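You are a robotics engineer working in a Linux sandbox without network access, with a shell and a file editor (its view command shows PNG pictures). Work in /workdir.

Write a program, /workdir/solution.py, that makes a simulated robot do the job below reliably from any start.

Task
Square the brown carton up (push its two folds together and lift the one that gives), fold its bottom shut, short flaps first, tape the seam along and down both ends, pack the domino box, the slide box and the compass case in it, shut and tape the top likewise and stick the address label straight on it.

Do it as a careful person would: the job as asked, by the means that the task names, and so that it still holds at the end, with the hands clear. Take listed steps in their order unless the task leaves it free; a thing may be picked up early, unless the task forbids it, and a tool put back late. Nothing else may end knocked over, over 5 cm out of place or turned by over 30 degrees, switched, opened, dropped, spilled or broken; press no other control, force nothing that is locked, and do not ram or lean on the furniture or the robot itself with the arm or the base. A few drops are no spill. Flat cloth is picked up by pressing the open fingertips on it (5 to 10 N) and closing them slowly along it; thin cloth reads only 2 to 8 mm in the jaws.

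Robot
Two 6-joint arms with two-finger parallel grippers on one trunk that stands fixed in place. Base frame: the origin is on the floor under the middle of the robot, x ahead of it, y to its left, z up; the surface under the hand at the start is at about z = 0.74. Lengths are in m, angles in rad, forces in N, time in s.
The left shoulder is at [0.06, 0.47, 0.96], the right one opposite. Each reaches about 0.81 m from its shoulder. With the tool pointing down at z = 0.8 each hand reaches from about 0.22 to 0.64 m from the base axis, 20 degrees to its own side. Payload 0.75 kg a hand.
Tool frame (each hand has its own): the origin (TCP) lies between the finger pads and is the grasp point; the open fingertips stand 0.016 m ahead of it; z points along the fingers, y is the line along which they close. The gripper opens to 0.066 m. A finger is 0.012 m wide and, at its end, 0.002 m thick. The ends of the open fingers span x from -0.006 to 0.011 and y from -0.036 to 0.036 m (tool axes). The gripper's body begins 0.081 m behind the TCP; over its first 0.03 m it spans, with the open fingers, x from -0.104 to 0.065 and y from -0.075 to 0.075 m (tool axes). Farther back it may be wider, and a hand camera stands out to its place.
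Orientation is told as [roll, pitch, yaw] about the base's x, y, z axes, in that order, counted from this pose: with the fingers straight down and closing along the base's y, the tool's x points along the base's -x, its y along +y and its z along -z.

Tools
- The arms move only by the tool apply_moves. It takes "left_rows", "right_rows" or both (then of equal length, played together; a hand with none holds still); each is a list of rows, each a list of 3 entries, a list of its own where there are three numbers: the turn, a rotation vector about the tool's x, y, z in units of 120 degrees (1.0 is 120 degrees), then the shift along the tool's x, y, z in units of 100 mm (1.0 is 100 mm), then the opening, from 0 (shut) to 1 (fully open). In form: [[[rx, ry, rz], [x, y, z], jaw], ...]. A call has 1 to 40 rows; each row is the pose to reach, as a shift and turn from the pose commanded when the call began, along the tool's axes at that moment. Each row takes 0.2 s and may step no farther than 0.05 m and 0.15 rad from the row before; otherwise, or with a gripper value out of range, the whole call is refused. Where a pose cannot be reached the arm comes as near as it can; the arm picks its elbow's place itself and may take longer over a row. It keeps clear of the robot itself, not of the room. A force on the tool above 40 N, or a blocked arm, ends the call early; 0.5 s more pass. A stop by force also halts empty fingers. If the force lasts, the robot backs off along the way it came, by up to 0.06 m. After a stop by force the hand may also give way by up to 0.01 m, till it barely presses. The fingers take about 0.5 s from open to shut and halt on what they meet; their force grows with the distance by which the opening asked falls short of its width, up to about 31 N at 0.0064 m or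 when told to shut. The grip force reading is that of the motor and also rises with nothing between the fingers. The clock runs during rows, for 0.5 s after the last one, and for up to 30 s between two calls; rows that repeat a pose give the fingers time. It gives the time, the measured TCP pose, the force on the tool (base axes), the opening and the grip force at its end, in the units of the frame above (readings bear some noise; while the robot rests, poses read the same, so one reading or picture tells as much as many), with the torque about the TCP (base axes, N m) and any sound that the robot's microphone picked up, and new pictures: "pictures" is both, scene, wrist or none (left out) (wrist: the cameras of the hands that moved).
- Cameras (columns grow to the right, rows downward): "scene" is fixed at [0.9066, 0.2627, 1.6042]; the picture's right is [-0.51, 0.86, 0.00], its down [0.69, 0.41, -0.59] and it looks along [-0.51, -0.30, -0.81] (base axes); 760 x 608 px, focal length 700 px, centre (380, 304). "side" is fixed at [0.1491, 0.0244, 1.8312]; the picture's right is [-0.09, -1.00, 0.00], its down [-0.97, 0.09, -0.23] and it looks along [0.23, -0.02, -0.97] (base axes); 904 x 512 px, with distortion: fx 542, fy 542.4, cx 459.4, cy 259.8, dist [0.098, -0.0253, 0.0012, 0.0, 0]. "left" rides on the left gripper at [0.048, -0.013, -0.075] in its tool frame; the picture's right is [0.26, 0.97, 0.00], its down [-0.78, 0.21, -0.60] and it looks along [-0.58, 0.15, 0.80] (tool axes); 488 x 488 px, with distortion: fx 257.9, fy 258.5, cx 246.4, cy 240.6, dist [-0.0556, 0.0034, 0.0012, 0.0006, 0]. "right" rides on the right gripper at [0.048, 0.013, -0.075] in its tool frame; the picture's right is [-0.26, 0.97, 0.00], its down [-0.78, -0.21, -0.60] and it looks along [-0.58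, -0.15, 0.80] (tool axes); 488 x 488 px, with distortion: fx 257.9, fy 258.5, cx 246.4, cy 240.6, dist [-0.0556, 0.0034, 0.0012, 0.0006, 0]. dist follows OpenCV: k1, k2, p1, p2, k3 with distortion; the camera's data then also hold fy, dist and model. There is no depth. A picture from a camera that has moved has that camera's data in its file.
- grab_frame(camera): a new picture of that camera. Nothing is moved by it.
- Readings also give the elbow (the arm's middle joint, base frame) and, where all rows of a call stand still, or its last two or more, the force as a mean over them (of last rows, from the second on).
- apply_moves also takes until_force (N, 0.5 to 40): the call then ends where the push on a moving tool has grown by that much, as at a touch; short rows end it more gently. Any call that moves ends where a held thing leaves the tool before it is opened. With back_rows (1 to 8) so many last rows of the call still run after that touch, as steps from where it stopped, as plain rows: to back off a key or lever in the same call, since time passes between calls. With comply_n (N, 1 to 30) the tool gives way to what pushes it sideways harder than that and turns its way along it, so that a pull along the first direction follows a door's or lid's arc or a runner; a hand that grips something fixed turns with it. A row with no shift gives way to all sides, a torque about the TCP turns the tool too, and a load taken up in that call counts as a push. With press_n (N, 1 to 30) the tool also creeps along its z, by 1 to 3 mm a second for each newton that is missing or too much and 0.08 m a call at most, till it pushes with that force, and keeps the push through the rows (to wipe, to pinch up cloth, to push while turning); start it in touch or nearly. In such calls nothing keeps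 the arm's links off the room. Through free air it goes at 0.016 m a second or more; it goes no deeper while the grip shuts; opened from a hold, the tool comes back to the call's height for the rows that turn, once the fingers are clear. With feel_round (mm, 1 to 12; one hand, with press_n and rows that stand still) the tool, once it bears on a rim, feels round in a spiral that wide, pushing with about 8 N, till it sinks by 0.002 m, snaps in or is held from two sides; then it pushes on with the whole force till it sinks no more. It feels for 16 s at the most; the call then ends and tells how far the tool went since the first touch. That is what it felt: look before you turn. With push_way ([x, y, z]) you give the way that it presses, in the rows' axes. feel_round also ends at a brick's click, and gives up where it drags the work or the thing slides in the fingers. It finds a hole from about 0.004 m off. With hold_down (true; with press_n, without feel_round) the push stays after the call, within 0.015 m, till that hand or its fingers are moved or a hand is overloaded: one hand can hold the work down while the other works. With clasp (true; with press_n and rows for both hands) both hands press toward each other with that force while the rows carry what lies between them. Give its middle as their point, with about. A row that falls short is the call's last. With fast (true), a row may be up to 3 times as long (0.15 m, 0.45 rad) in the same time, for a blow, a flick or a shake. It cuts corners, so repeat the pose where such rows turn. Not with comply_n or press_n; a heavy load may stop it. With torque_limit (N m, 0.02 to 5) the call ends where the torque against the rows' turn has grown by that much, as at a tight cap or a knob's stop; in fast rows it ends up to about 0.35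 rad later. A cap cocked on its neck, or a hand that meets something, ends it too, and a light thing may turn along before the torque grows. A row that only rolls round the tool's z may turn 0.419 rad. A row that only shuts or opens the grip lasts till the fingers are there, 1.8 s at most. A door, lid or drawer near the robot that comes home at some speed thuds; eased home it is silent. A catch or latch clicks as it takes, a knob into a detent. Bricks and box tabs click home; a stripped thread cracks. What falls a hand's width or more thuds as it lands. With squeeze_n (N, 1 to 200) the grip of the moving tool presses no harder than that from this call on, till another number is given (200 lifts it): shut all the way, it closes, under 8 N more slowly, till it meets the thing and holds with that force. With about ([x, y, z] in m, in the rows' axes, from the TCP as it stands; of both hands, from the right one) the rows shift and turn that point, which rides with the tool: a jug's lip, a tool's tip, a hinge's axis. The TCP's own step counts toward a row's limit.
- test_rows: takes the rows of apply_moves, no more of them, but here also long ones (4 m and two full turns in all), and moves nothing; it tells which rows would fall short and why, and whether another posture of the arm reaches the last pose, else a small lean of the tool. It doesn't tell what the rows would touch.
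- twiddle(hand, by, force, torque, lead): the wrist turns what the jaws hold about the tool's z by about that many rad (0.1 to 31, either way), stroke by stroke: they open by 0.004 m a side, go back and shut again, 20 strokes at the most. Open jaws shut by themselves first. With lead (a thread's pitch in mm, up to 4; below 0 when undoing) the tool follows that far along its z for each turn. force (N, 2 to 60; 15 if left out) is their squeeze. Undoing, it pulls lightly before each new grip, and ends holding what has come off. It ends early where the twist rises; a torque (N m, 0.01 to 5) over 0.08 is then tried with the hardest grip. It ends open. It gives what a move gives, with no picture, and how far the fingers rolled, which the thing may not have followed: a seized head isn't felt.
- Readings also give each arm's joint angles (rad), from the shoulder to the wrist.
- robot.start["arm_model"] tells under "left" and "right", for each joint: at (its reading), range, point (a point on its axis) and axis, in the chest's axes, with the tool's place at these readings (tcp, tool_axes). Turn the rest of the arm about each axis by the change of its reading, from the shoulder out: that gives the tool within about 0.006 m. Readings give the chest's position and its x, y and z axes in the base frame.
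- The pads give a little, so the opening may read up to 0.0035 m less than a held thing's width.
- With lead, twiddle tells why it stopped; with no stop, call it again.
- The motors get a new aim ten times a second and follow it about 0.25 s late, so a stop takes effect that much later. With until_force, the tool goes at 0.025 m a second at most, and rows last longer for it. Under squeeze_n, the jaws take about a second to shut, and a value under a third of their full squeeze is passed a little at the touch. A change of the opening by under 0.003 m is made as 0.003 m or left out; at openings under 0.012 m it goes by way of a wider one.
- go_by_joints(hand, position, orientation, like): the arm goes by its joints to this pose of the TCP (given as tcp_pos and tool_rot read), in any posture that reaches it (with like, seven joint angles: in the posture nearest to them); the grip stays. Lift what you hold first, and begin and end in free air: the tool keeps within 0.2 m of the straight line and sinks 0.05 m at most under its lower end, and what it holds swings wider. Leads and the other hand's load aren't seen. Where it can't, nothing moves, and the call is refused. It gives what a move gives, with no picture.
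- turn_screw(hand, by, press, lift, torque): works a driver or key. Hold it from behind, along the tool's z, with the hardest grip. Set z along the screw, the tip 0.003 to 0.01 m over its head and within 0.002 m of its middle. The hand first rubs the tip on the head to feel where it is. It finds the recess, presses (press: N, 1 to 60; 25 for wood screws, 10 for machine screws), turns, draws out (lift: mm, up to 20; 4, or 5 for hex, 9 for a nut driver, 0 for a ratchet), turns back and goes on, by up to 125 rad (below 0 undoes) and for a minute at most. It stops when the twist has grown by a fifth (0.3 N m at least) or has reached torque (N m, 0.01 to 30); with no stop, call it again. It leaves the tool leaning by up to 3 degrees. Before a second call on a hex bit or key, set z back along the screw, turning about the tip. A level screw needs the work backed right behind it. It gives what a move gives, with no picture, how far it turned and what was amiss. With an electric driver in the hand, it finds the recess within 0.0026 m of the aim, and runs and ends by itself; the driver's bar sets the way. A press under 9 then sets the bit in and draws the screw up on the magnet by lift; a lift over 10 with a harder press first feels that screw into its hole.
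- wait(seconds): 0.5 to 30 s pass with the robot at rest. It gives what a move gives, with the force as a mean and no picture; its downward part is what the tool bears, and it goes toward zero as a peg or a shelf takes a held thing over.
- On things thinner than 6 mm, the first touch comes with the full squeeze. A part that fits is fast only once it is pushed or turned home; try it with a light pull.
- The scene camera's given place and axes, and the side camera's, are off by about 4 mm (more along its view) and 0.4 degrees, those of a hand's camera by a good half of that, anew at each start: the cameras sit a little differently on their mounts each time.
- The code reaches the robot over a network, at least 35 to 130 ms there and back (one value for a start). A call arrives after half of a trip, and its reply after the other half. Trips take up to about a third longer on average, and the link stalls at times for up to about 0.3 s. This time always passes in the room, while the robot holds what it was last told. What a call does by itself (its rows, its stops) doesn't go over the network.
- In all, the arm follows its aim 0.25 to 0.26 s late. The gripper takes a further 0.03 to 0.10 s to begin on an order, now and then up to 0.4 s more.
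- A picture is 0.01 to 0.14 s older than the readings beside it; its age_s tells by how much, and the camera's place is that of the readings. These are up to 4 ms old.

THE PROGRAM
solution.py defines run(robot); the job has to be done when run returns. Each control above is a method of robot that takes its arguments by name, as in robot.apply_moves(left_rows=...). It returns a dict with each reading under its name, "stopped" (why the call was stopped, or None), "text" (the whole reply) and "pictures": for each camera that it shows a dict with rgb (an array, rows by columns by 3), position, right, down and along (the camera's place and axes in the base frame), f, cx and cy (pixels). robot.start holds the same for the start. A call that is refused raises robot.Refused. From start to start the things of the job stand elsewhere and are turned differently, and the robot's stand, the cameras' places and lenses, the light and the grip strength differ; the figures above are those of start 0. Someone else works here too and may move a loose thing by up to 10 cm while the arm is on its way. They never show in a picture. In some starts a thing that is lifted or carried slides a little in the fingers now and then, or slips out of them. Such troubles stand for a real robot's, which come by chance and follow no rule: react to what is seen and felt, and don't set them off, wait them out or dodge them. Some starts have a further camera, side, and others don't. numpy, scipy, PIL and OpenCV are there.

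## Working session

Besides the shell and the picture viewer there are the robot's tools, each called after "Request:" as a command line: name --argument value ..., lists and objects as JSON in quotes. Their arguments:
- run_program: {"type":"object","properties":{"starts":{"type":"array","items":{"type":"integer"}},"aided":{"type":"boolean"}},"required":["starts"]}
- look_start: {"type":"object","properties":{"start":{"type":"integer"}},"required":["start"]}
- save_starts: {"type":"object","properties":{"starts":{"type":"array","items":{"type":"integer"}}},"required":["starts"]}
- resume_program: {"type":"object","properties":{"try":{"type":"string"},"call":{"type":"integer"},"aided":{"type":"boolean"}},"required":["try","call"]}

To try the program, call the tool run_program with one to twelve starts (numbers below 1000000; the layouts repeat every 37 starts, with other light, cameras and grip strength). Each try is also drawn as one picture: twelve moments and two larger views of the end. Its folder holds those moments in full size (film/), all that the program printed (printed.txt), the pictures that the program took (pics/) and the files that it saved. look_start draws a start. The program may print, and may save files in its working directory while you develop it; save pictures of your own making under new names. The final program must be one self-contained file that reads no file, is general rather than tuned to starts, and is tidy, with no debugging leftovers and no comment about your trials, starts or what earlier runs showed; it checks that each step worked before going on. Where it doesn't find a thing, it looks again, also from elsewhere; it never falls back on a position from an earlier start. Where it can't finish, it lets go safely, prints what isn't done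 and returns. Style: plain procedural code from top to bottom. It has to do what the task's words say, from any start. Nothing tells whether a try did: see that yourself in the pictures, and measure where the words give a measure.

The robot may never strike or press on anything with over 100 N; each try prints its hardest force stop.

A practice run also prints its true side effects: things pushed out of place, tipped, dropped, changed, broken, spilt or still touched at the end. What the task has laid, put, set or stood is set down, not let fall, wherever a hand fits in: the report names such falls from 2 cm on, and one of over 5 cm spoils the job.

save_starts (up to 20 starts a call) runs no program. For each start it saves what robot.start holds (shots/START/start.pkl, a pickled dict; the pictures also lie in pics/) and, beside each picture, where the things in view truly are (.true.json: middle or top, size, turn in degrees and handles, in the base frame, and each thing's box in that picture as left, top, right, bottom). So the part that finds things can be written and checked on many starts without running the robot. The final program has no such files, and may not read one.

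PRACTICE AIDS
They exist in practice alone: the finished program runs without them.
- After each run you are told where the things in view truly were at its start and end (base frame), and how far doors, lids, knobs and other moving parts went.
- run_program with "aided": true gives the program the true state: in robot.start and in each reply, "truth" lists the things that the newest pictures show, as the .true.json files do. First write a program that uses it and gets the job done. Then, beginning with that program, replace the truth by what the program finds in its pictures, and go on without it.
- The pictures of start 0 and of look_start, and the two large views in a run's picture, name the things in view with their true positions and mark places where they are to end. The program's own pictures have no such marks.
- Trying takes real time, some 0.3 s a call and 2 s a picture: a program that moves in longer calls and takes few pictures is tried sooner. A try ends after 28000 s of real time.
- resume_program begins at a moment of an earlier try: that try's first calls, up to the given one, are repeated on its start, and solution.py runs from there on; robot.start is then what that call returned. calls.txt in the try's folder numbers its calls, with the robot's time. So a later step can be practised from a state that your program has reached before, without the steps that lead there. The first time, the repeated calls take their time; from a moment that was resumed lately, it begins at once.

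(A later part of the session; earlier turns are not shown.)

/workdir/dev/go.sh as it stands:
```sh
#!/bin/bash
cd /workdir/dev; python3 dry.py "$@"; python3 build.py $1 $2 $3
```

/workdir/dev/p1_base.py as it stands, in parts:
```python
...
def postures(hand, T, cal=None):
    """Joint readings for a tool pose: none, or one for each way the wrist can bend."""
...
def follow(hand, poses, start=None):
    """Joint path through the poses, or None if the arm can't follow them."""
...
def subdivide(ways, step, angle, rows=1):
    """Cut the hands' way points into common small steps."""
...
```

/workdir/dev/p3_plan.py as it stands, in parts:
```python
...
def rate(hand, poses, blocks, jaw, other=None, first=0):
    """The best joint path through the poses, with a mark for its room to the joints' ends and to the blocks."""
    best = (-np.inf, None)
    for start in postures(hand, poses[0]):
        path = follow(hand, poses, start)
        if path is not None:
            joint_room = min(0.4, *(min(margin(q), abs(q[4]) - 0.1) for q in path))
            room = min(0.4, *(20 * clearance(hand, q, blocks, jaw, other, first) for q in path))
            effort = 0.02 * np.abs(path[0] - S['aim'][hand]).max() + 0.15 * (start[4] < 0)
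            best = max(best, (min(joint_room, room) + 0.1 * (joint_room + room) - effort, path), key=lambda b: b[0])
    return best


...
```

```bash
cd /workdir/dev; cat p2_see.py
```

```text
# ----------------------------------------------------------------- cameras

FIXED_PRIOR = np.r_[[0.005] * 3, np.radians([0.4] * 3)]
TABLE_COLOUR, CARD_COLOUR = np.array([119, 100, 84]), np.array([188, 150, 104])


def view(name, picture):
    """A picture with what is needed to place its camera."""
    axes = np.column_stack([picture['right'], picture['down'], picture['along']])
    u, _, vt = np.linalg.svd(axes)
    v = {'name': name, 'rgb': np.asarray(picture['rgb'], np.float32) * S['gain'].get(name, 1), 'told': pose(picture['position'], u @ vt),
         'f': np.array([picture['f'], picture.get('fy', picture['f'])]),
         'c': np.array([picture['cx'], picture['cy']]), 'dist': np.array(picture.get('dist', np.zeros(5)), float),
         'q': {hand: joints(hand) for hand in HANDS}, 'width': {hand: width(hand) for hand in HANDS}}
    if name in HANDS:
        v['told'] = inv(read_pose(name, LINK['last'])) @ v['told']
    v['T'] = camera_pose(v, S['cal'][name])
    return v


def camera_pose(v, cal):
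    if v['name'] in HANDS:
        return fk(v['name'], v['q'][v['name']], cal) @ v['told'] @ small(cal[12:])
    return v['told'] @ small(cal)


def look(*names):
    return [view(name, call('grab_frame', camera=name)['pictures'][name]) for name in names]


def fixed_cameras():
    return [name for name in ('side', 'scene') if name in S['cal']]


def project(v, points, T=None):
    T = v['T'] if T is None else T
    p = (np.asarray(points, float) - T[:3, 3]) @ T[:3, :3]
    z = np.maximum(p[..., 2], 1e-4)
    x, y = p[..., 0] / z, p[..., 1] / z
    k1, k2, p1, p2, k3 = v['dist']
    r = np.minimum(x * x + y * y, 3.0)
    g = 1 + r * (k1 + r * (k2 + r * k3))
    return np.stack([x * g + 2 * p1 * x * y + p2 * (r + 2 * x * x),
                     y * g + p1 * (r + 2 * y * y) + 2 * p2 * x * y], -1) * v['f'] + v['c']


def inside(v, pixels, border=0):
    rows, cols = v['rgb'].shape[:2]
    return np.all((pixels >= border) & (pixels <= [cols - 1 - border, rows - 1 - border]), -1)


def rays(v, pixels):
    K = np.array([[v['f'][0], 0, v['c'][0]], [0, v['f'][1], v['c'][1]], [0, 0, 1]])
    xy = cv2.undistortPoints(np.asarray(pixels, float).reshape(-1, 1, 2), K, v['dist'])[:, 0]
    return np.c_[xy, np.ones(len(xy))] @ v['T'][:3, :3].T


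def on_level(v, pixels, z):
    d = rays(v, pixels)
    return v['T'][:3, 3] + d * ((z - v['T'][2, 3]) / d[:, 2:])


def sample(image, pixels):
    """Image values at fractional pixels."""
    flat = pixels.reshape(-1, 2)[:, ::-1].T
    if image.ndim == 2:
        return map_coordinates(image, flat, order=1, mode='nearest').reshape(pixels.shape[:-1])
    return np.stack([sample(image[..., k], pixels) for k in range(image.shape[2])], -1)


def hsv(rgb):
    rgb = np.asarray(rgb, np.float32)
    out = cv2.cvtColor(rgb.reshape(-1, 1, 3) / 255, cv2.COLOR_RGB2HSV).reshape(rgb.shape)
    return out[..., 0], out[..., 1], out[..., 2]


def balance(views, points, colour, rank=50):
    """Set a camera's colour balance so that these points, at that rank of yellowness, have the given colour."""
    seen = []
    for v in views:
        pixels = project(v, points)
        seen.append(sample(v['rgb'], pixels[inside(v, pixels, 2) & ~behind_arms(v, points, 0.015)]))
    seen = np.vstack(seen) + 1
    seen = seen[(seen[:, 0] > 1.03 * seen[:, 1]) & (seen[:, 1] > seen[:, 2])]
    if len(seen) < 20:
        return
    seen = seen[np.argsort(seen[:, 1] / seen[:, 2])][len(seen) * (rank - 20) // 100:len(seen) * (rank + 20) // 100]
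    gain = (colour / (np.median(seen / seen[:, 1:2], 0) * np.median(seen[:, 1]))).astype(np.float32)
    S['gain'][views[0]['name']] = S['gain'].get(views[0]['name'], 1) * gain
    for v in views:
        v['rgb'] = v['rgb'] * gain
        v.pop('soft', None)


def is_card(rgb):
    r, g, b = np.moveaxis(np.log(rgb + 1), -1, 0)
    return (r - g > 0.11) & (r - g < 0.36) & (g - b > 0.26) & (g - b < 0.62) & (g > 3.8)


def is_robot(rgb):
    _, s, v = hsv(rgb)
    return (v < 0.17) | ((s < 0.14) & (v < 0.5))


def arm_balls(hand, q, opening):
    """An arm and its hand as balls: centres and radii. The fingers' balls come first."""
    F = chain(hand, q)
    parts = [[x, side * (opening / 2 + y), z, r] for side in (-1, 1) for x, y, z, r in (
        (0.002, 0.002, 0.011, 0.006), (0.002, 0.005, 0, 0.010), (0.002, 0.008, -0.014, 0.014),
        (0.002, 0.012, -0.031, 0.019), (-0.012, 0.016, -0.052, 0.017), (0.014, 0.016, -0.052, 0.017),
        (0, 0.016, -0.07, 0.02))]
    parts += [[x, y, -0.089, 0.018] for x in (-0.017, 0.017) for y in (-0.062, -0.035, 0, 0.035, 0.062)]
    parts += [[0.054, 0.013 * SIGN[hand], -0.081, 0.013], [-0.084, 0, -0.117, 0.029], [-0.045, 0, -0.12, 0.018],
              [0, 0, -0.12, 0.032], [0, 0, -0.155, 0.036], [0, 0, -0.195, 0.04]]
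    parts = np.array(parts)
    fore = apply(F[2], [[0, 0, z] for z in np.arange(0, 0.28, 0.034)])
    upper = apply(F[1], [[0, 0, z] for z in np.arange(0, 0.31, 0.05)])
    return np.vstack([apply(F[5], parts[:, :3]), fore, upper]), np.r_[parts[:, 3], [0.038] * 9, [0.045] * 7]


def behind_arms(v, points, slack=0.004):
    """Which points the arms hide from a camera."""
    eye = v['T'][:3, 3]
    d = points - eye
    far = np.linalg.norm(d, axis=1)
    hidden = np.zeros(len(points), bool)
    for hand in HANDS:
        centres, radii = arm_balls(hand, v['q'][hand], v['width'][hand])
        if hand == v['name']:
            centres, radii = centres[:14], radii[:14] - slack
        along = (d / far[:, None]) @ (centres - eye).T
        off = np.sum((centres - eye) ** 2, 1) - along ** 2
        hidden |= np.any((along > 0) & (along < far[:, None]) & (off < (radii + slack) ** 2), 1)
    return hidden


def hits(eye, points, poses, halves):
    """For the ray to each point and each block: at what share of the way it enters (inf if never)."""
    R = poses[:, :3, :3]
    o = np.einsum('bi,bij->bj', eye - poses[:, :3, 3], R)
    d = np.einsum('ni,bij->nbj', points - eye, R) + 1e-12
    a, b = (-halves - o) / d, (halves - o) / d
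    enter, leave = np.minimum(a, b).max(2), np.maximum(a, b).min(2)
    return np.where((enter < leave) & (enter > 0), enter, np.inf)


def block_corners(poses, halves):
    signs = np.array([[i, j, k] for i in (-1, 1) for j in (-1, 1) for k in (-1, 1)])
    return np.array([apply(T, signs * half) for T, half in zip(poses, halves)])


def level_map(v, image, centre, reach, z, cell):
    """An image resampled on a level plane; zero where the camera doesn't see it."""
    ticks = np.arange(-round(reach / cell), round(reach / cell) + 1) * cell
    points = np.stack(np.broadcast_arrays(centre[0] + ticks[None], centre[1] + ticks[:, None], z), -1)
    pixels = project(v, points).astype(np.float32)
    return cv2.remap(image.astype(np.float32), pixels[..., 0], pixels[..., 1], cv2.INTER_LINEAR)


def colour_votes(v, colour):
    """Per pixel: 1 for the colour, -1 for another, 0 where the robot is."""
    rgb = cv2.GaussianBlur(v['rgb'], (0, 0), 1.0)
    votes = np.where(colour(rgb), 1.0, -1.0)
    arms = np.zeros(votes.shape, np.uint8)
    for hand in HANDS:
        centres, radii = arm_balls(hand, v['q'][hand], v['width'][hand])
        depths = (centres - v['T'][:3, 3]) @ v['T'][:3, 2]
        for pixel, radius, depth in zip(project(v, centres), radii, depths):
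            if depth > 0.02 and np.abs(pixel).max() < 3000:
                cv2.circle(arms, tuple(pixel.astype(int).tolist()), int((radius + 0.012) / depth * v['f'][0]), 1, -1)
    _, s, value = hsv(rgb)
    votes[(arms > 0) & (votes < 0) & ((s < 0.22) | (value < 0.3))] = 0
    return votes


def search(views, votes, solids, centre, reach, yaws, cell=0.004):
    """Best place on the table for a shape (convex solids about its foot): x, y, yaw, match."""
    z = TABLE + np.mean([solid[:, 2].mean() for solid in solids])
    half = int(1.5 * max(np.abs(solid).max() for solid in solids) / cell) + 10
    maps = [level_map(v, vote, centre, reach + half * cell, z, cell) for v, vote in zip(views, votes)]
    best = (0, 0, 0, -np.inf)
    for yaw in yaws:
        score, total = 0, 0
        for v, seen in zip(views, maps):
            eye, mask = v['T'][:3, 3], np.zeros((2 * half + 1,) * 2, np.uint8)
            for solid in solids:
                d = apply(planar(*centre[:2], yaw), solid) - eye
                flat = (eye + d * (z - eye[2]) / d[:, 2:])[:, :2] - centre[:2]
                hull = cv2.convexHull(np.round((flat / cell + half) * 8).astype(np.int32))
                cv2.fillConvexPoly(mask, hull, 1, shift=3)
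            halo = cv2.dilate(mask, np.ones((9, 9), np.uint8)) - mask
            template = mask / mask.sum() - 0.6 * halo / halo.sum()
            score = score + cv2.matchTemplate(seen, template.astype(np.float32), cv2.TM_CCORR)
            total += 1.6
        row, col = np.unravel_index(np.argmax(score), score.shape)
        if score[row, col] / total > best[3]:
            middle = (len(score) - 1) / 2
            best = (centre[0] + (col - middle) * cell, centre[1] + (row - middle) * cell, yaw, score[row, col] / total)
    return best


def find_edges(v, points, outward, along, colour, window):
    """Near each projected edge point, the step out of the colour: pixel, normal, found, could be seen."""
    if 'soft' not in v:
        v['soft'] = cv2.GaussianBlur(v['rgb'].astype(np.float32), (0, 0), 0.8)
    pixels = project(v, points)
    t = project(v, points + 1e-3 * along) - pixels
    n = t[:, ::-1] * [1, -1] / (np.linalg.norm(t, axis=1)[:, None] + 1e-9)
    n *= np.where(np.sum(n * (project(v, points + 1e-3 * outward) - pixels), 1) < 0, -1, 1)[:, None]
    offsets = np.arange(-2 * window - 6, 2 * window + 7) / 2
    line = pixels[:, None] + offsets[:, None] * n[:, None]
    profile = sample(v['soft'], line)
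    own, robot, shown = colour(profile), is_robot(profile), inside(v, line, 1)
    a, b = profile[:, 4:-8], profile[:, 8:-4]
    step = np.linalg.norm(a - b, axis=2) / (np.linalg.norm(a + b, axis=2) / 2 + 60)
    valid = own[:, :-12] & shown[:, :-12] & shown[:, 12:] & ~(robot[:, 12:] & (window > 5))
    score = step * valid * np.where(own[:, 12:], 0.7, 1) * np.exp(-0.5 * (offsets[6:-6] / window) ** 2)
    k = np.clip(score.argmax(1), 1, score.shape[1] - 2)
    low, top, high = (step[np.arange(len(k)), k + i] for i in (-1, 0, 1))
    found = (score[np.arange(len(k)), k] > 0.035) & (top >= 0.97 * low) & (top >= 0.97 * high)
    fine = np.clip((high - low) / (2 * np.maximum(2 * top - low - high, 1e-6)), -1, 1)
    middle = len(offsets) // 2
    return pixels + (offsets[6:-6][k] + fine / 2)[:, None] * n, n, found, shown[:, middle] & ~robot[:, middle - 6]


def refine(views, model, outline, x, sigma, windows, cameras=None):
    """Fit the numbers x of a model to edges. Gives x, its spread and each view's share of edges found.

    model(x) gives the poses of its bodies, outline(poses, view, window) the edge points to look for.
    """
    x, start, free = np.array(x, float), np.array(x, float), np.flatnonzero(sigma)
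    sigma = np.asarray(sigma, float)[free]
    cameras = cameras or (lambda _: [v['T'] for v in views])
    for window in windows:
        poses, matches = model(x), []
        for v, T in zip(views, cameras(x)):
            v['T'] = T
            body, local, outward, along, colour = outline(poses, v, window)
            points, outward, along = (np.einsum('nij,nj->ni', poses[body, :3, :3], a) for a in (local, outward, along))
            pixels, n, found, shown = find_edges(v, points + poses[body, :3, 3], outward, along, colour, window)
            matches.append((body[found], np.c_[local, np.ones(len(local))][found], pixels[found], n[found], shown.sum()))

        def misses(x):
            poses = model(x)
            return [np.sum((project(v, np.einsum('nij,nj->ni', poses[body, :3], local), T) - pixels) * n, 1)
                    for v, T, (body, local, pixels, n, _) in zip(views, cameras(x), matches)]

        r = np.concatenate(misses(x))
        J = np.column_stack([(np.concatenate(misses(x + 1e-5 * np.eye(len(x))[j])) - r) / 1e-5 for j in free]) * sigma
        now, change = (x - start)[free] / sigma, np.zeros(len(free))
        for scale in np.geomspace(window, max(0.7, window / 6), 8):
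            w = 0.5 / (1 + ((r + J @ change) / scale) ** 2) ** 2 / max(1.0, scale)
            H = J.T @ (w[:, None] * J) + np.eye(len(free))
            change = -np.linalg.solve(H, J.T @ (w * r) + now)
        x[free] += change * sigma
    spread = np.zeros(len(x))
    spread[free] = np.sqrt(np.diag(np.linalg.inv(H))) * sigma
    counts = np.array([[np.sum(np.abs(r) < 1.5), match[4]] for r, match in zip(misses(x), matches)])
    for v, T in zip(views, cameras(x)):
        v['T'] = T
    return x, spread, counts


def face_edges(poses, halves, v, faces, spacing):
    """Points along the rims of faces (block, axis, side) that the camera sees, and whether a block lies beyond."""
    body, local, outward, along = [], [], [], []
    for b, axis, side in faces:
        for k in range(3):
            if k != axis:
                m = 3 - k - axis
                count = max(2, int(2 * halves[b, m] / spacing))
                for s in (-1, 1):
                    p = np.zeros((count, 3))
                    p[:, axis], p[:, k] = side * halves[b, axis], s * halves[b, k]
                    p[:, m] = np.linspace(-1, 1, count) * (halves[b, m] - 0.005)
                    body += [b] * count
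                    local.append(p)
                    outward += [s * np.eye(3)[k]] * count
                    along += [np.eye(3)[m]] * count
    body, local, outward, along = np.array(body), np.vstack(local), np.array(outward), np.array(along)
    eye = v['T'][:3, 3]
    points, inner, outer = (np.einsum('nij,nj->ni', poses[body, :3, :3], local + d * outward) + poses[body, :3, 3]
                            for d in (0, -0.003, 0.007))
    keep = inside(v, project(v, points), 2) & ((points - eye) @ v['T'][:3, 2] > 0.02) & ~behind_arms(v, points)
    keep &= (hits(eye, inner, poses, halves).min(1) > 0.995) & (hits(eye, points, poses, halves * 0.98).min(1) > 0.98)
    beyond = hits(eye, outer, poses, halves)
    return body[keep], local[keep], outward[keep], along[keep], beyond[keep]


# -------------------------------------------------------------- the carton

LENGTH, BREADTH, HEIGHT, CARD, FLAP = 0.2205, 0.150, 0.096, 0.0035, 0.0755
# The carton's x runs along its long walls, its z toward its bottom. The walls are front (-y), right,
# back and left. Its shape is the angle of its corners, then the inward angles of the four bottom
# flaps and the four top flaps.
FLAT = np.r_[np.radians(2), np.zeros(8)]
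ON_FRONT = np.column_stack([X, Z, -Y])
PLATES = np.array([[LENGTH / 2, HEIGHT / 2, CARD / 2], [BREADTH / 2, HEIGHT / 2 - CARD, CARD / 2]] * 2
                  + [[LENGTH / 2 - 0.003, FLAP / 2, CARD / 2], [BREADTH / 2 - 0.003, FLAP / 2, CARD / 2]] * 4)


def plates(T, shape):
    """Poses of the four walls and eight flaps; each has its z outward and its y toward the bottom."""
    slant = np.array([np.cos(shape[0]), np.sin(shape[0]), 0])
    runs = [X, slant, -X, -slant]
    middles = [-slant * BREADTH / 2, X * LENGTH / 2, slant * BREADTH / 2, -X * LENGTH / 2]
    out = []
    for run, middle in zip(runs, middles):
        normal = np.array([run[1], -run[0], 0])
        out.append(T @ pose(middle + normal * CARD / 2, np.column_stack([run, Z, normal])))
    for k, angle in enumerate(shape[1:]):
        end = 1 if k < 4 else -1
        hinge = pose([0, end * PLATES[k % 4, 1], 0], turn([-end * angle, 0, 0]))
        out.append(out[k % 4] @ hinge @ pose([0, end * FLAP / 2, 0]))
    return np.array(out)


def carton_outline(poses, v, window):
    """Edges of the carton to look for: at first only its outline, later also the clear edges within."""
    eye = v['T'][:3, 3]
    facing = np.einsum('bi,bi->b', eye - poses[:, :3, 3], poses[:, :3, 2])
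    facing /= np.linalg.norm(eye - poses[:, :3, 3], axis=1)
    faces = [(b, 2, np.sign(f)) for b, f in enumerate(facing) if abs(f) > 0.12]
    body, local, outward, along, beyond = face_edges(poses, PLATES, v, faces, 0.012)
    keep = np.isinf(beyond.min(1))
    if window <= 5:
        other = poses[beyond.argmin(1), :3, 2]
        hinged = np.where(body < 4, outward[:, 0] == 0, outward[:, 1] * np.where(body < 8, 1, -1) < 0)
        creased = np.abs(np.sum(other * poses[body, :3, 2], 1)) < 0.8
        keep |= creased | ((body >= 4) & ~hinged)
    return body[keep], local[keep], outward[keep], along[keep], is_card


def lying(x, y, yaw, corner):
    """The carton's pose when it lies on its front wall, with its middle over x, y."""
    return planar(x, y, yaw, TABLE + CARD + BREADTH / 2 * np.sin(corner)) @ pose(R=ON_FRONT)


def find_flat_carton(views):
    """x, y and yaw of the flat carton, with its short top panel toward the robot's left."""
    solids = block_corners(plates(lying(0, 0, 0, FLAT[0]), FLAT), PLATES) - TABLE * Z
    for v in views:
        balance([v], lattice((0.25, 0.65), (-0.5, 0.45), TABLE, 40), TABLE_COLOUR, 30)
    votes = [colour_votes(v, is_card) for v in views]
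    x, y, yaw, _ = search(views, votes, solids, np.array([0.42, 0.0]), 0.26, np.radians(np.arange(-170, -10, 5)), 0.006)
    return search(views, votes, solids, np.array([x, y]), 0.02, yaw + np.radians(np.arange(-4, 5)))


def calibrate(groups, places, windows):
    """Fit arms and cameras to groups of pictures, each of the flat carton at one place."""
    names = list(S['cal'])
    priors = [ARM_PRIOR if name in HANDS else FIXED_PRIOR for name in names]
    cuts = np.cumsum([len(prior) for prior in priors])
    views = [v for group in groups for v in group]
    for k, group in enumerate(groups):
        for v in group:
            v['group'] = k

    def model(x):
        return np.vstack([plates(lying(*place, FLAT[0]), FLAT) for place in x[cuts[-1]:].reshape(-1, 3)])

    def outline(poses, v, window):
        body, *rest = carton_outline(poses[12 * v['group']:12 * v['group'] + 12], v, window)
        return body + 12 * v['group'], *rest

    def cameras(x):
        cal = dict(zip(names, np.split(x, cuts)))
        return [camera_pose(v, cal[v['name']]) for v in views]

    start = np.r_[np.zeros(cuts[-1]), np.ravel(places)]
    x, spread, counts = refine(views, model, outline, start, np.r_[np.concatenate(priors), [0.02, 0.02, 0.05] * len(groups)],
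                               windows, cameras)
    S['cal'] = dict(zip(names, np.split(x, cuts)))
    return x[cuts[-1]:].reshape(-1, 3), spread, counts
```

```bash
cd /workdir/dev; cat p5_carton.py h1.py x17.py x21.py x23.py dry.py
```

```text
# ------------------------------------------------------- moving the carton

BOTTOM_UP, UPRIGHT = np.eye(3), rot(X, 180)


def note_carton(T, shape=None):
    S['carton'] = T
    if shape is not None:
        S['shape'] = np.array(shape, float)
    S['things']['carton'] = (plates(T, S['shape']), PLATES)


def on_table(T, lift=0.0, shape=None):
    lowest = block_corners(plates(T, S['shape'] if shape is None else shape), PLATES)[..., 2].min()
    return shifted(T, (TABLE + lift - lowest) * Z)


def fit_carton(views, doubt, reach=0.12):
    """Find the carton near where it should be, and its shape within the doubt (degrees) about each angle."""
    T = S['carton']
    solids = block_corners(plates(T, S['shape']), PLATES) - np.r_[T[:2, 3], TABLE]
    fixed = [v for v in views if v['name'] not in HANDS]
    votes = [colour_votes(v, is_card) for v in fixed]
    x, y, yaw, match = search(fixed, votes, solids, T[:2, 3], reach, np.radians(np.arange(-40, 41, 4)), 0.005)
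    T = pose([x, y, T[2, 3]], turn(yaw * Z) @ T[:3, :3])

    def placed(x):
        return pose(T[:3, 3] + x[:3], turn(x[3:6]) @ T[:3, :3])

    sigma = np.r_[0.01, 0.01, 0.001, 0.004, 0.004, 0.06, np.radians(doubt)]
    x, spread, counts = refine(views, lambda x: plates(placed(x), x[6:]), carton_outline,
                               np.r_[np.zeros(6), S['shape']], sigma, [16, 12, 8, 5, 3, 3])
    note_carton(placed(x), x[6:])
    report_carton(views, match, spread, counts)  # DEV
    return counts[:, 0].sum() / max(1, counts[:, 1].sum())


def find_carton(doubt=(6,) + (5,) * 8):
    watch(S['carton'][:3, 3])
    return fit_carton(look(*fixed_cameras(), *HANDS), doubt)


def on_wall(wall, spot, azimuth, slope, roll):
    """Tool pose, in the carton's frame, that sets both fingertips on a wall, where the spot faces it."""
    face = wall @ pose([*(spot @ wall[:3, :2]), CARD / 2], rot(Z, azimuth))
    R = frame(rot(Y, 90 - slope) @ -Z, roll * Y)
    return face @ tip([0, 0, 0.0055 * np.cos(np.radians(slope))], R)


def carry(goal, walls, push=7, lift=0.025):
    """Clasp the carton between both hands by two walls (the left hand's first) and set it down in another pose."""
    start, shape = S['carton'], S['shape'].copy()
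    square = np.r_[np.pi / 2, shape[1:]]
    steps = int(gap(start, goal)[1] / 0.25) + 3
    way = [start] + [on_table(between(start, goal, t), lift) for t in np.linspace(0, 1, steps)] + [on_table(goal, -0.001)]
    spot = np.clip(0.2 * start[2, :3], -0.035, 0.035) * [1, 1, 0.2]
    before, after = plates(np.eye(4), shape), plates(np.eye(4), square)
    blocks, poses, normals = obstacles(['carton']), {}, {}
    for hand, wall in zip(HANDS, walls):
        options = []
        for hold in [(spot, azimuth, slope, roll) for azimuth in range(0, 360, 15) for slope in (40, 50, 60) for roll in (1, -1)]:
            path = [shifted(start @ on_wall(before[wall], *hold), 0.02 * start[:3, :3] @ before[wall, :3, 2]),
                    start @ on_wall(before[wall], *hold)] + [T @ on_wall(after[wall], *hold) for T in way[1:]]
            path.append(shifted(path[-1], 0.03 * goal[:3, :3] @ after[wall, :3, 2]))
            if max(T[2, 2] for T in path) < -0.2:
                mark, joints_path = rate(hand, path, blocks, 0.85)
                if joints_path is not None:
                    own = clearance(hand, joints_path[1], (plates(start, shape), PLATES), 0.85, first=14)
                    options.append((min(mark, 30 * own), joints_path[0], path, hold))
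        mark, q, poses[hand], hold = max(options, key=lambda o: o[0], default=(-1, None, None, None))
        log('carry', hand, mark, hold)  # DEV
        if mark < 0.05:
            raise Failed('the %s arm can not turn the carton' % hand)
        travel(hand, q, 0.85, 0.012)
        normals[hand] = after[wall, :3, 2]
    if LINK.get('film'): peek()  # DEV
    for k, T in enumerate(way):
        forces = {hand: -push * T[:3, :3] @ normals[hand] for hand in HANDS}
        if k == 0:
            move(*(poses[hand][1] for hand in HANDS), step=0.006)
        move(*(poses[hand][k + 1] for hand in HANDS), forces=forces, step=0.012, angle=0.06, rows=4)
        if LINK.get('film'): peek()  # DEV
    note_carton(on_table(goal), square)
    move(forces={hand: np.zeros(3) for hand in HANDS}, rows=4)
    move(*(poses[hand][-1] for hand in HANDS), step=0.01)


def hold_wall(wall, end, roll, along, depth=0.084):
    """Tool pose that pinches a wall through the open flap at one end (1: bottom, -1: top)."""
    return wall @ tip([along, end * (HEIGHT / 2 + FLAP - depth), 0], frame(-end * Y, roll * Z))


def shift_carton(goal, end, walls=(0, 2), lift=0.025):
    """Take the carton by a long wall with one hand and set it down in another pose."""
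    start, shape = S['carton'], S['shape'].copy()
    square = np.r_[np.pi / 2, shape[1:]]
    before, after = plates(start, shape), plates(np.eye(4), square)
    blocks, options = obstacles(['carton']), []
    for wall, goal in [(wall, goal @ pose(R=rot(Z, half))) for wall in walls for half in (0, 180)]:
        hanging = before[wall] @ inv(after[wall])
        steps = int(gap(hanging, goal)[1] / 0.25) + 3
        way = [on_table(between(hanging, goal, t), lift, square) for t in np.linspace(0, 1, steps)] + [on_table(goal, 0, square)]
        for hand in HANDS:
            for hold in [(end, roll, along) for roll in (1, -1) for along in (0, -0.035, 0.035, -0.07, 0.07)]:
                path = [hold_wall(before[wall], *hold, depth) for depth in (-0.015, 0.04, 0.084)]
                path += [hold_wall(T @ after[wall], *hold) for T in way]
                path.append(hold_wall(way[-1] @ after[wall], *hold, -0.012))
                options.append((*rate(hand, path, blocks, 0.5), hand, path, goal))
    mark, postures_, hand, path, goal = max(options, key=lambda o: o[0])
    log('shift', [(i, o[2], round(float(o[0]), 2)) for i, o in enumerate(options) if o[0] > -1])  # DEV
    if mark < 0.05:
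        raise Failed('no arm can move the carton')
    park(HANDS[hand == 'left'])
    travel(hand, postures_[0], 0.5, 0.012)
    move(**{hand: path[1:3]}, step=0.012)
    settle(**{hand: path[2]})
    grip(**{hand: 0})
    move(**{hand: path[3]}, step=0.01)
    move(**{hand: path[4:-2]}, step=0.015, angle=0.06)
    move(**{hand: path[-2]}, step=0.005)
    note_carton(on_table(goal, 0, square), square)
    grip(**{hand: 0.4})
    move(**{hand: path[-1]}, step=0.012)
def flap_face(k, angle, corner=None):
    shape = S['shape'].copy()
    T = S['carton']
    if corner is not None:
        shape[0] = corner
    wall = plates(T, shape)[k % 4]
    end = 1 if k < 8 else -1
    return wall @ pose([0, end * PLATES[k % 4, 1], 0], rot(Z, 90 - 90 * end) @ rot(X, -angle))
def touch(face, spot, R, opening=0.0):
    n = face[:3, 2]
    return tip(apply(face, [*spot, CARD / 2]) + n * (0.0055 * abs(n @ R[:, 0]) + (0.002 + opening / 2) * abs(n @ R[:, 1])), R)
def but(*ks):
    poses, halves = S['things']['carton']
    others = [i for i in range(12) if i not in ks]
    S['things']['rest'] = (poses[others], halves[others])
    blocks = obstacles(['carton']); del S['things']['rest']
    return blocks
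def fold_short(angles, radius=0.045, lean=35):
    first = 4 if S['carton'][2, 2] > 0 else 8
    ks = sorted((first + 1, first + 3), key=lambda k: -flap_face(k, 0)[1, 3])
    P = {}
    for hand, k in zip(HANDS, ks):
        faces = [flap_face(k, a, np.pi / 2) for a in angles]
        out = flap_face(k, 0, np.pi / 2)
        options = []
        for roll in (1, -1):
            R = frame(out[:3, :3] @ rot(X, lean) @ -Y, roll * out[:3, 0])
            path = [touch(f, (0, radius), R, 0.066) for f in faces]
            options.append((*rate(hand, path, but(k, k % 4), 1), path))
        log(hand, [o[0] for o in options])
        P[hand] = max(options, key=lambda o: o[0])
    return P
def pinch_wall(hand, wall, end, alongs, depth=0.084):
    P = plates(S['carton'], S['shape'])[wall]; options = []
    for hold in [(end, roll, along) for roll in (1, -1) for along in alongs]:
        path = [hold_wall(P, *hold, d) for d in (-0.015, 0.04, depth)]
        options.append((*rate(hand, path, obstacles(['carton']), 0.5, other_arm(hand)), path))
    m, q, path = max(options, key=lambda o: o[0]); log('pinch', m)
    travel(hand, q[0], 0.5, 0.012); move(**{hand: path[1:]}, step=0.012); settle(**{hand: path[2]}); grip(**{hand: 0})
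    return path
def square_face(k, angle, held):
    T, sh = S['carton'], S['shape'].copy()
    W = plates(T, sh)[held]; sh[0] = np.pi / 2
    note_carton(W @ inv(plates(np.eye(4), sh)[held]), sh)
def leanings(leans=(10, 25, 40, 55), step=30):
    return [rot(Z, a) @ rot(Y, l) @ rot(Z, r - a) @ DOWN for a in range(0, 360, step) for l in leans for r in range(0, 360, step)]
def plan_fold(hand, k, angles, spot, jaw=0, n=3):
    blocks, other = but(k, k % 4), other_arm(hand)
    faces = [flap_face(k, a) for a in angles]
    out = []
    for R in leanings():
        if R[:, 2] @ faces[1][:3, 2] > 0.1: continue
        path = [touch(f, spot, R, 0.066 * jaw) for f in faces]
        path.insert(0, shifted(path[0], 0.03 * Z))
        mark, q = rate(hand, path, blocks, jaw, other)
        if q is not None: out.append((mark + 0.1 * -(R[:, 2] @ faces[1][:3, 2]), q, path))
    out = sorted(out, key=lambda o: -o[0])[:n]
    for m, q, p in out: log(hand, round(m, 2), p[0][:3, 2], p[0][:3, 1], np.degrees(q[0]).round())
    return out[0]
def deck():
    """Frame on the middle of the carton's upper opening: x away from the robot, y to the left, z up."""
    T = S['carton']; y = T[:3, 0] * np.sign(T[1, 0])
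    return pose(T[:3, 3] + (HEIGHT / 2 + CARD / 2) * Z, frame(Z, y))
def flap_of(way):
    P = plates(S['carton'], S['shape'])
    return (4 if S['carton'][2, 2] > 0 else 8) + int(np.argmax(P[:4, :3, 2] @ way))
def set_flap(k, angle):
    sh = S['shape'].copy(); sh[k - 3] = np.radians(angle); note_carton(S['carton'], sh)
def straddle(psi, lean=55, radius=0.042, y=0.062, jaw=1.0, alpha=None):
    """left hand, deck frame"""
    a = np.radians(psi); span = 0.066 * jaw
    outer = np.array([BREADTH / 2 + CARD / 2 - radius * np.sin(a) + 0.006 * np.cos(a), 0, radius * np.cos(a) + 0.005 * np.sin(a) - 0.002])
    L = np.radians(lean); z = np.array([0, -np.sin(L), -np.cos(L)]); up = np.array([0, -np.cos(L), np.sin(L)])
    al = np.arcsin(outer[2] / 0.066 / np.sin(L)) if alpha is None else np.radians(alpha)
    yy = X * np.cos(al) + up * np.sin(al)
    outer[1] = y + 0.066 * yy[1]
    return outer - span / 2 * yy, z, yy
def own_side(hand):
    return deck() @ pose(R=rot(Z, 90 + 90 * SIGN[hand]))
def fork(hand, roll, psi, rho, lean=50, y=0.07, back=0.0):
    R = frame(rot(X, -lean) @ -Z, roll * X)
    return own_side(hand) @ pose([BREADTH / 2 + CARD / 2, 0, -CARD / 2], rot(Y, -psi)) @ tip(np.array([0, y, rho]) - back * R[:, 2], R)
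def plan_fork(hand):
    options = []
    for roll in (1, -1):
        path = [fork(hand, roll, 0, 0.055), fork(hand, roll, 0, -0.003)] + [fork(hand, roll, p, r, l) for p, r, l in ((15, -0.003, 50), (30, 0.005, 52), (45, 0.02, 60), (60, 0.04, 72))]
        path += [fork(hand, roll, 55, 0.045, 72, back=0.06)]
        options.append((*rate(hand, path, obstacles(['carton']), 0.5), path))
    log([o[0] for o in options])
    return max(options, key=lambda o: o[0])[1:]
def sweep(hand, roll, psi, y=0.02, rho=0.056, lean=48):
    """closed fingertips on the outside of the hand's own long flap"""
    a = np.radians(psi); R = rot(Z, -np.interp(psi, [0, 50], [15, 0])) @ frame(rot(X, -lean) @ -Z, roll * X)
    p = [BREADTH / 2 + CARD / 2 - rho * np.sin(a) + 0.005 * np.cos(a), y, rho * np.cos(a) + 0.006 * np.sin(a) - CARD / 2]
    return own_side(hand) @ tip(p, R)
def best(hand, paths, blocks, jaw, other=None):
    options = [(*rate(hand, p, blocks, jaw, other), p) for p in paths]
    log(hand, [round(float(o[0]), 2) for o in options])
    return max(options, key=lambda o: o[0])[1:]
ROLLER=np.array([0.141,-0.05,0])
def gun_at(p,t,lean):
    a=np.radians(lean); x=-Z*np.cos(a)-t*np.sin(a); z=np.cross(x,-t*np.cos(a)+Z*np.sin(a)); R=np.column_stack([x,np.cross(z,x),z]); return pose(p-R@ROLLER,R)
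def gunlog(G):
    t=LINK.get('truth',{}).get('blue tape gun')
    if t:
        off=np.array([-0.004,0.0015,0]); T=tool('right')@inv(G)
        log('     gun: centre',np.round(apply(inv(T),t['centre']+off)*1000),'handle',np.round(apply(inv(T),t['handles'][0]+off)*1000),'roller(kin)',np.round(apply(inv(deck())@T,ROLLER)*1000))
    for n,t in LINK.get('truth',{}).items():
        if 'tape' in n and 'gun' not in n: log('    ',t)
G33=inv(pose([0,0,-0.038],rot(Y,33.7)))@pose([-0.058,-0.017,-0.008],DOWN)
def hold_flaps(y, z=0.0, lean=40, roll=1):
    return deck() @ tip([0, y, z + 0.003], frame(rot(X, -lean) @ -Z, roll * X))
def felt(hand):
    """force at S['point'] that explains the joints' lag"""
    q = joints(hand); c = nearest(hand, S['cmd'][hand], q, NOMINAL)
    lag = c + sag(hand, q) - q - lead(hand, q, np.zeros(3))
    J = np.column_stack([lead(hand, q, e) - lead(hand, q, np.zeros(3)) for e in np.eye(3)])
    w = 1 / np.array([0.004, 0.013, 0.008, 0.004, 0.004, 0.01])
    return np.linalg.lstsq(J * w[:, None], lag * w, rcond=None)[0]
def true_roller(G):
    t = LINK.get('truth', {}).get('blue tape gun')
    if not t: return
    off = np.array([-0.004, 0.0015, 0]); T = tool('right') @ inv(G)
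    c, h = apply(inv(T), t['centre'] + off), apply(inv(T), t['handles'][0] + off)
    v = c - h; yaw = np.arctan2(v[1], v[0]) - np.arctan2(0.017, 0.093); pit = np.arctan2(-v[2], np.hypot(v[0], v[1]))
    Tt = T @ pose(c, turn([0, 0, yaw]) @ turn([0, pit, 0]))
    log('     roller kin', np.round(apply(inv(deck()) @ T, ROLLER) * 1000), 'true', np.round(apply(inv(deck()) @ Tt, ROLLER) * 1000), 'twist %.1f pitch %.1f lean %.0f' % (np.degrees(yaw), np.degrees(pit), np.degrees(np.arctan2(-Tt[:3, 0] @ S.get('t', deck()[:3, 1]), -Tt[2, 0]))), 'push', np.round(felt('right') @ deck()[:3, :3], 1))
def on_corner(T, sx, sy, roll, lean, z=0.012, back=0.0):
    """open jaws round an upright edge of the carton; T has its z up"""
    out = unit([sx, sy, 0]); R = frame(-out * np.sin(np.radians(lean)) - Z * np.cos(np.radians(lean)), roll * np.cross(Z, out))
    return T @ tip(np.array([sx * (LENGTH / 2 + CARD), sy * (BREADTH / 2 + CARD), z]) + (back - 0.033 + 0.006 * np.cos(np.radians(lean))) * out, R)
def turn_carton(goal, push=6, lift=0.0):
    """goal: deck frame"""
    start = deck() @ pose([0, 0, -0.05], rot(Z, 90)); goal = goal @ pose([0, 0, -0.05], rot(Z, 90))
    way = [between(start, goal, t) for t in np.linspace(0, 1, int(gap(start, goal)[1] / 0.2) + 3)]
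    P = {}
    for h in HANDS:
        c = (-SIGN[h], SIGN[h])
        q, P[h] = best(h, [[on_corner(start, *c, r, l, back=0.05)] + [on_corner(T, *c, r, l) for T in way] + [on_corner(goal, *c, r, l, back=0.05)] for r in (1, -1) for l in (40, 50, 60)], obstacles(['carton']), 1)
        travel(h, q[0], 1, 0.01)
    move(*(P[h][1] for h in HANDS), step=0.008)
    for k, T in enumerate(way):
        f = T[:3, :3] @ unit([LENGTH, -BREADTH, 0]) * push
        move(*(P[h][k + 1] for h in HANDS), forces={h: SIGN[h] * f for h in HANDS}, step=0.012, angle=0.06, rows=4)
        if LINK.get('film'): peek()
    if lift:
        move(*(shifted(P[h][-2], lift * Z) for h in HANDS), step=0.005); peek(); call('wait', seconds=4); peek(); move(*(P[h][-2] for h in HANDS), step=0.005)
    move(forces={h: 0 * Z for h in HANDS}, rows=4)
    move(*(P[h][-1] for h in HANDS), step=0.012)
    note_carton(goal @ inv(start) @ S['carton'])
def true_grip():
    t = LINK['truth']['blue tape gun']; off = np.array([-0.004, 0.0015, 0]); T = tool('right')
    c, h = apply(inv(T), t['centre'] + off), apply(inv(T), t['handles'][0] + off)
    v = c - h; lam = np.arctan2(v[2], v[0]); x = np.array([np.cos(lam), 0, np.sin(lam)])
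    G = inv(pose(c, np.column_stack([x, -Y, np.cross(x, -Y)])))
    log('     grip: lambda %.1f' % np.degrees(lam), 'tcp in gun', np.round(G[:3, 3] * 1000, 1), 'dy', round(v[1] * 1000, 1))
    return G
def experiment(robot):
    LINK['quiet'] = True
    D = deck(); near = flap_of(-D[:3, 0]); far = flap_of(D[:3, 0]); A = flap_of(-D[:3, 1]); B = flap_of(D[:3, 1])
    set_flap(A, 76)
    f = lambda roll, psi, rho=-0.002, **k: fork('right', roll, psi, rho, 40, 0.078, **k)
    qr, pr = best('right', [[f(r, 0, 0.06), f(r, 0), f(r, 18), f(r, 36), f(r, 54), f(r, 20), f(r, 20, back=0.1)] for r in (1, -1)], obstacles(['carton']), 0.5)
    move(right=shifted(aimed('right'), 0.05 * Z - 0.05 * Y)); grip(left=0.5); move(left=shifted(aimed('left'), 0.1 * Z)); park('left')
    travel('right', qr[0], 0.4, 0.008); move(right=pr[1], step=0.01); peek(); grip(right=0); peek()
    out = flap_face(B, 0); side = np.sign(out[:3, 0] @ D[:3, 0])
    q, path = best('left', [[touch(flap_face(B, a), (0.02 * side, 0.05), frame(out[:3, :3] @ rot(X, 48) @ -Y, roll * out[:3, 0])) for a in (-25, 0, 20, 45, 70, 90, 108)] for roll in (1, -1)], but(B, B % 4), 0, other_arm('left'))
    travel('left', q[0], 0, 0.012)
    move(left=path[1:], step=0.006); peek()
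    LINK['quiet'] = False
    move(right=pr[2:5], step=0.006, angle=0.05); peek()
    set_flap(A, 90); set_flap(B, 90); set_flap(near, 50)
    move(left=shifted(aimed('left'), 0.06 * Z + 0.06 * Y), step=0.012); peek()
    q, path = best('left', [[sweep('left', r, a) for a in (-22, 0, 20, 40, 60, 75, 90)] for r in (1, -1)], but(far, far % 4), 0, other_arm('left'))
    travel('left', q[0], 0, 0.008)
    move(left=path[1:4], step=0.006); peek()
    move(left=path[4:], step=0.006); move(forces={'left': -10 * Z}, rows=3); peek(); set_flap(far, 90)
    move(right=pr[5], step=0.006, angle=0.05); grip(right=0.35); peek(); move(right=pr[6], step=0.01); peek(); set_flap(near, 25)
    q, path = best('right', [[sweep('right', r, a) for a in (0, 20, 40, 60, 75, 90)] for r in (1, -1)], but(near, near % 4), 0, other_arm('right'))
    travel('right', q[0], 0, 0.008)
    move(right=path[1:], step=0.006); move(forces={'right': -10 * Z}, rows=3); peek(); set_flap(near, 90); look('scene')
    move(jaws={'left': 0}); mark('shut')
    call('wait', seconds=30)
    move(*(shifted(aimed(h), 0.07 * Z - 0.03 * SIGN[h] * Y) for h in HANDS), forces={h: 0 * Z for h in HANDS}, step=0.01); peek()
    move(jaws={'left': 0}); mark('loose')
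def experiment(robot):
    LINK['quiet'] = True
    note_carton(planar(0.351, 0.007, np.radians(-92.3), 0.8635), np.radians([90, 53, 88, 53, 88, 0, 0, 0, 0]))
    S['things'].pop('unknown', None)
    gun=planar(0.450,-0.3025,np.radians(10),0.769); S['things']['gun'] = ([gun], [np.array([0.155, 0.063, 0.03])])
    park('right'); LINK['film'] = 1
    turn_carton(planar(0.375, -0.035, np.radians(157 - 90), deck()[2, 3]), lift=0.02)
    peek(); find_carton(); move(jaws={'left': 1}); mark('turned')
def experiment(robot):
    LINK['quiet'] = True
    q, path = best('left', [[hold_flaps(0.07, z, roll=r) for z in (0.065, 0.03, 0)] for r in (1, -1)], obstacles(['carton']), 1)
    park('right'); travel('left', q[0], 1, 0.008); move(left=path[1:], step=0.008); move(forces={'left': -14 * Z}, rows=3); peek()
    set_flap(4, 90); set_flap(6, 90)
    gun=planar(0.450,-0.3025,np.radians(10),0.769); G=pose([-0.058,-0.017,-0.008],DOWN@rot(Z,180))
    q, path = best('right', [[shifted(gun@G,0.09*Z), gun@G, shifted(gun@G,0.25*Z)]], obstacles(['gun']), 0.8); log(np.degrees(q))
    travel('right', q[0], 0.8); move(right=gun@G,step=0.015); settle(right=gun@G); grip(right=0,rest=6); look('right', 'scene')
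    S['point']['right']=apply(inv(G),ROLLER); S['weight']['right']=(apply(inv(G),[0.02,0,0]),3.4)
    move(right=[shifted(gun@G,0.2*np.sin(a)*Z+0.2*(1-np.cos(a))*gun[:3,0]) for a in np.radians([15,30,45,55])],step=0.012); move(right=shifted(aimed("right"),0.1*Z)); look('scene', 'side', 'right')
    if 'truth' in LINK: G = true_grip()
    else: G = pose([-0.058,-0.017,-0.005],rot(Y,-50)@DOWN@rot(Z,180))
    S['G'] = G; del S['things']['gun']
    S['point']['right']=apply(inv(G),ROLLER); S['weight']['right']=(apply(inv(G),[0.02,0,0]),3.4)
    D = deck(); t = D[:3, 1]
    def at(s, z, L): return gun_at(apply(D, [0, s, z]), t, L) @ G
    q, path = best('right', [[at(-0.16, 0.03, 0), at(-0.15, -0.05, 0), at(-0.11, 0, 10), at(-0.1, 0, 40), at(0, 0, 45), at(0.12, 0, 55), at(0.12, -0.05, 55)]], obstacles(['carton']), 0.3); log(np.degrees(q).round())
    swing({'right': q[0]}, speed=0.6); look('side', 'scene')
    if 'truth' in LINK: true_grip()
    move(jaws={'right': 0}); mark('gun')
"""dry.py EXP RUN MARK"""
import sys
exec(open('/workdir/dev/sim.py').read())
exec(compile(open('/workdir/dev/h1.py').read(),'h1.py','exec'))
exec(compile(open('/workdir/dev/'+sys.argv[1]).read(),sys.argv[1],'exec'))
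VERBOSE=len(sys.argv)>4
r=fake_at(sys.argv[2],sys.argv[3])
for h in HANDS: S['force'].setdefault(h,np.zeros(3))
try: experiment(r); print('dry ok, t=%.0f'%r.t)
except Exception: print(traceback.format_exc()[-500:])
```

```bash
cd /workdir/dev; cat sim.py lg.sh pm.sh; python3 - <<'E'
import re
s=open('p3_plan.py').read()
s=s.replace("""    best = (-np.inf, None)
    for start in postures(hand, poses[0]):
        path = follow(hand, poses, start)
""","""    best = (-np.inf, None)
    poses = poses[:1] + subdivide({hand: poses}, 0.08, 0.3)[hand]
    for start in postures(hand, poses[0]):
        path = follow(hand, poses, start)
""")
open('p3_plan.py','w').write(s)
E
./go.sh x23.py 044 turned
```

```text
"""dry run: a kinematic stand-in for the robot"""
exec(open('/workdir/dev/off.py').read())
class Fake:
    def __init__(s, start):
        s.start=start; s.t=0; s.q={h:np.delete(start[h+'_joint angles'],2) for h in HANDS}; s.cmd={h:read_pose(h,start) for h in HANDS}; s.jaw={h:1 for h in HANDS}
    def reply(s):
        r={'time_s':s.t,'stopped':None,'text':'','pictures':s.start['pictures']}
        for h in HANDS:
            q=s.q[h]+sag(h,s.q[h]); T=fk(h,q,NOMINAL)
            r.update({h+'_joint angles':np.insert(q,2,0),h+'_tcp_pos':T[:3,3],h+'_tool_rot':Rotation.from_matrix(T[:3,:3]@DOWN).as_euler('xyz'),h+'_width':0.066*s.jaw[h],h+'_wrist_force':np.zeros(3),h+'_mean force':np.zeros(3),h+'_gripper_force':0,h+'_ft_torque':np.zeros(3)})
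        return r
    def go_by_joints(s,hand,position,orientation,like):
        T=pose(position,Rotation.from_euler('xyz',orientation).as_matrix()@DOWN); s.cmd[hand]=T; s.q[hand]=nearest(hand,T,np.delete(like,2),NOMINAL); s.t+=0.7; return s.reply()
    def apply_moves(s,**k):
        for h in HANDS:
            if h+'_rows' in k:
                B=P=s.cmd[h]
                for r,p,j in k[h+'_rows']:
                    T=B@pose(np.array(p)/10,turn(np.array(r)*np.radians(120))); d,a=gap(P,T); P=T
                    assert d<=0.05 and a<=0.15,(d,a)
                    q=nearest(h,T,s.q[h],NOMINAL)
                    if q is None: print('unreachable row',h)
                    else: s.q[h]=q
                    s.jaw[h]=j
                s.cmd[h]=P; n=len(k[h+'_rows'])
        s.t+=0.2*n+0.5; return s.reply()
    def wait(s,seconds): s.t+=seconds; return s.reply()
    def grab_frame(s,camera): return {'pictures':s.start['pictures']}
def fake(st): return Fake(pickle.load(open(f'/workdir/shots/{st}/start.pkl','rb')))
def fake_at(run,name):
    S.update(pickle.load(open(glob.glob(f'/workdir/runs/{run}*/mark_{name}.pkl')[0],'rb')))
    st=pickle.load(open('/workdir/shots/0/start.pkl','rb')); st.update(S['last']); r=Fake(st); r.cmd=dict(S['cmd']); r.jaw=dict(S['jaw']); LINK.update(robot=r,last=st); return r

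def fit_carton(views, doubt, reach=0.12): note_carton(S['carton']); return 1
#!/bin/bash
# lg.sh [n lines] : log of the newest run
d=$(ls -d /workdir/runs/* | tail -1); cut -c1-${2:-200} $d/log.txt | tail -${1:-60}
#!/bin/bash
# pm.sh COLS WIDTH SED-RANGE [crop] [pattern]: montage of the newest run's pictures
d=$(ls -d /workdir/runs/* | tail -1); rm -f /workdir/tmp/v.jpg
python3 /workdir/dev/mont.py $1 $2 $4 $(ls $d/pics/*$5*.png | sed -n "$3")
at(-0.16, 0.03, 0), at(-0.15, -0.05, 0), at(-0.11, 0, 10), at(-0.1, 0, 40), at(0, 0, 45), at(0.12, 0, 55), at(0.12, -0.05, 55)]], obstacles(['carton']), 0.3); log(np.degrees(q).round())
                                                                                                                                                                                                 ~~~~~~~~~~^^^
TypeError: loop of ufunc does not support argument 0 of type NoneType which has no callable degrees method

resume 044_start9 call 273
```

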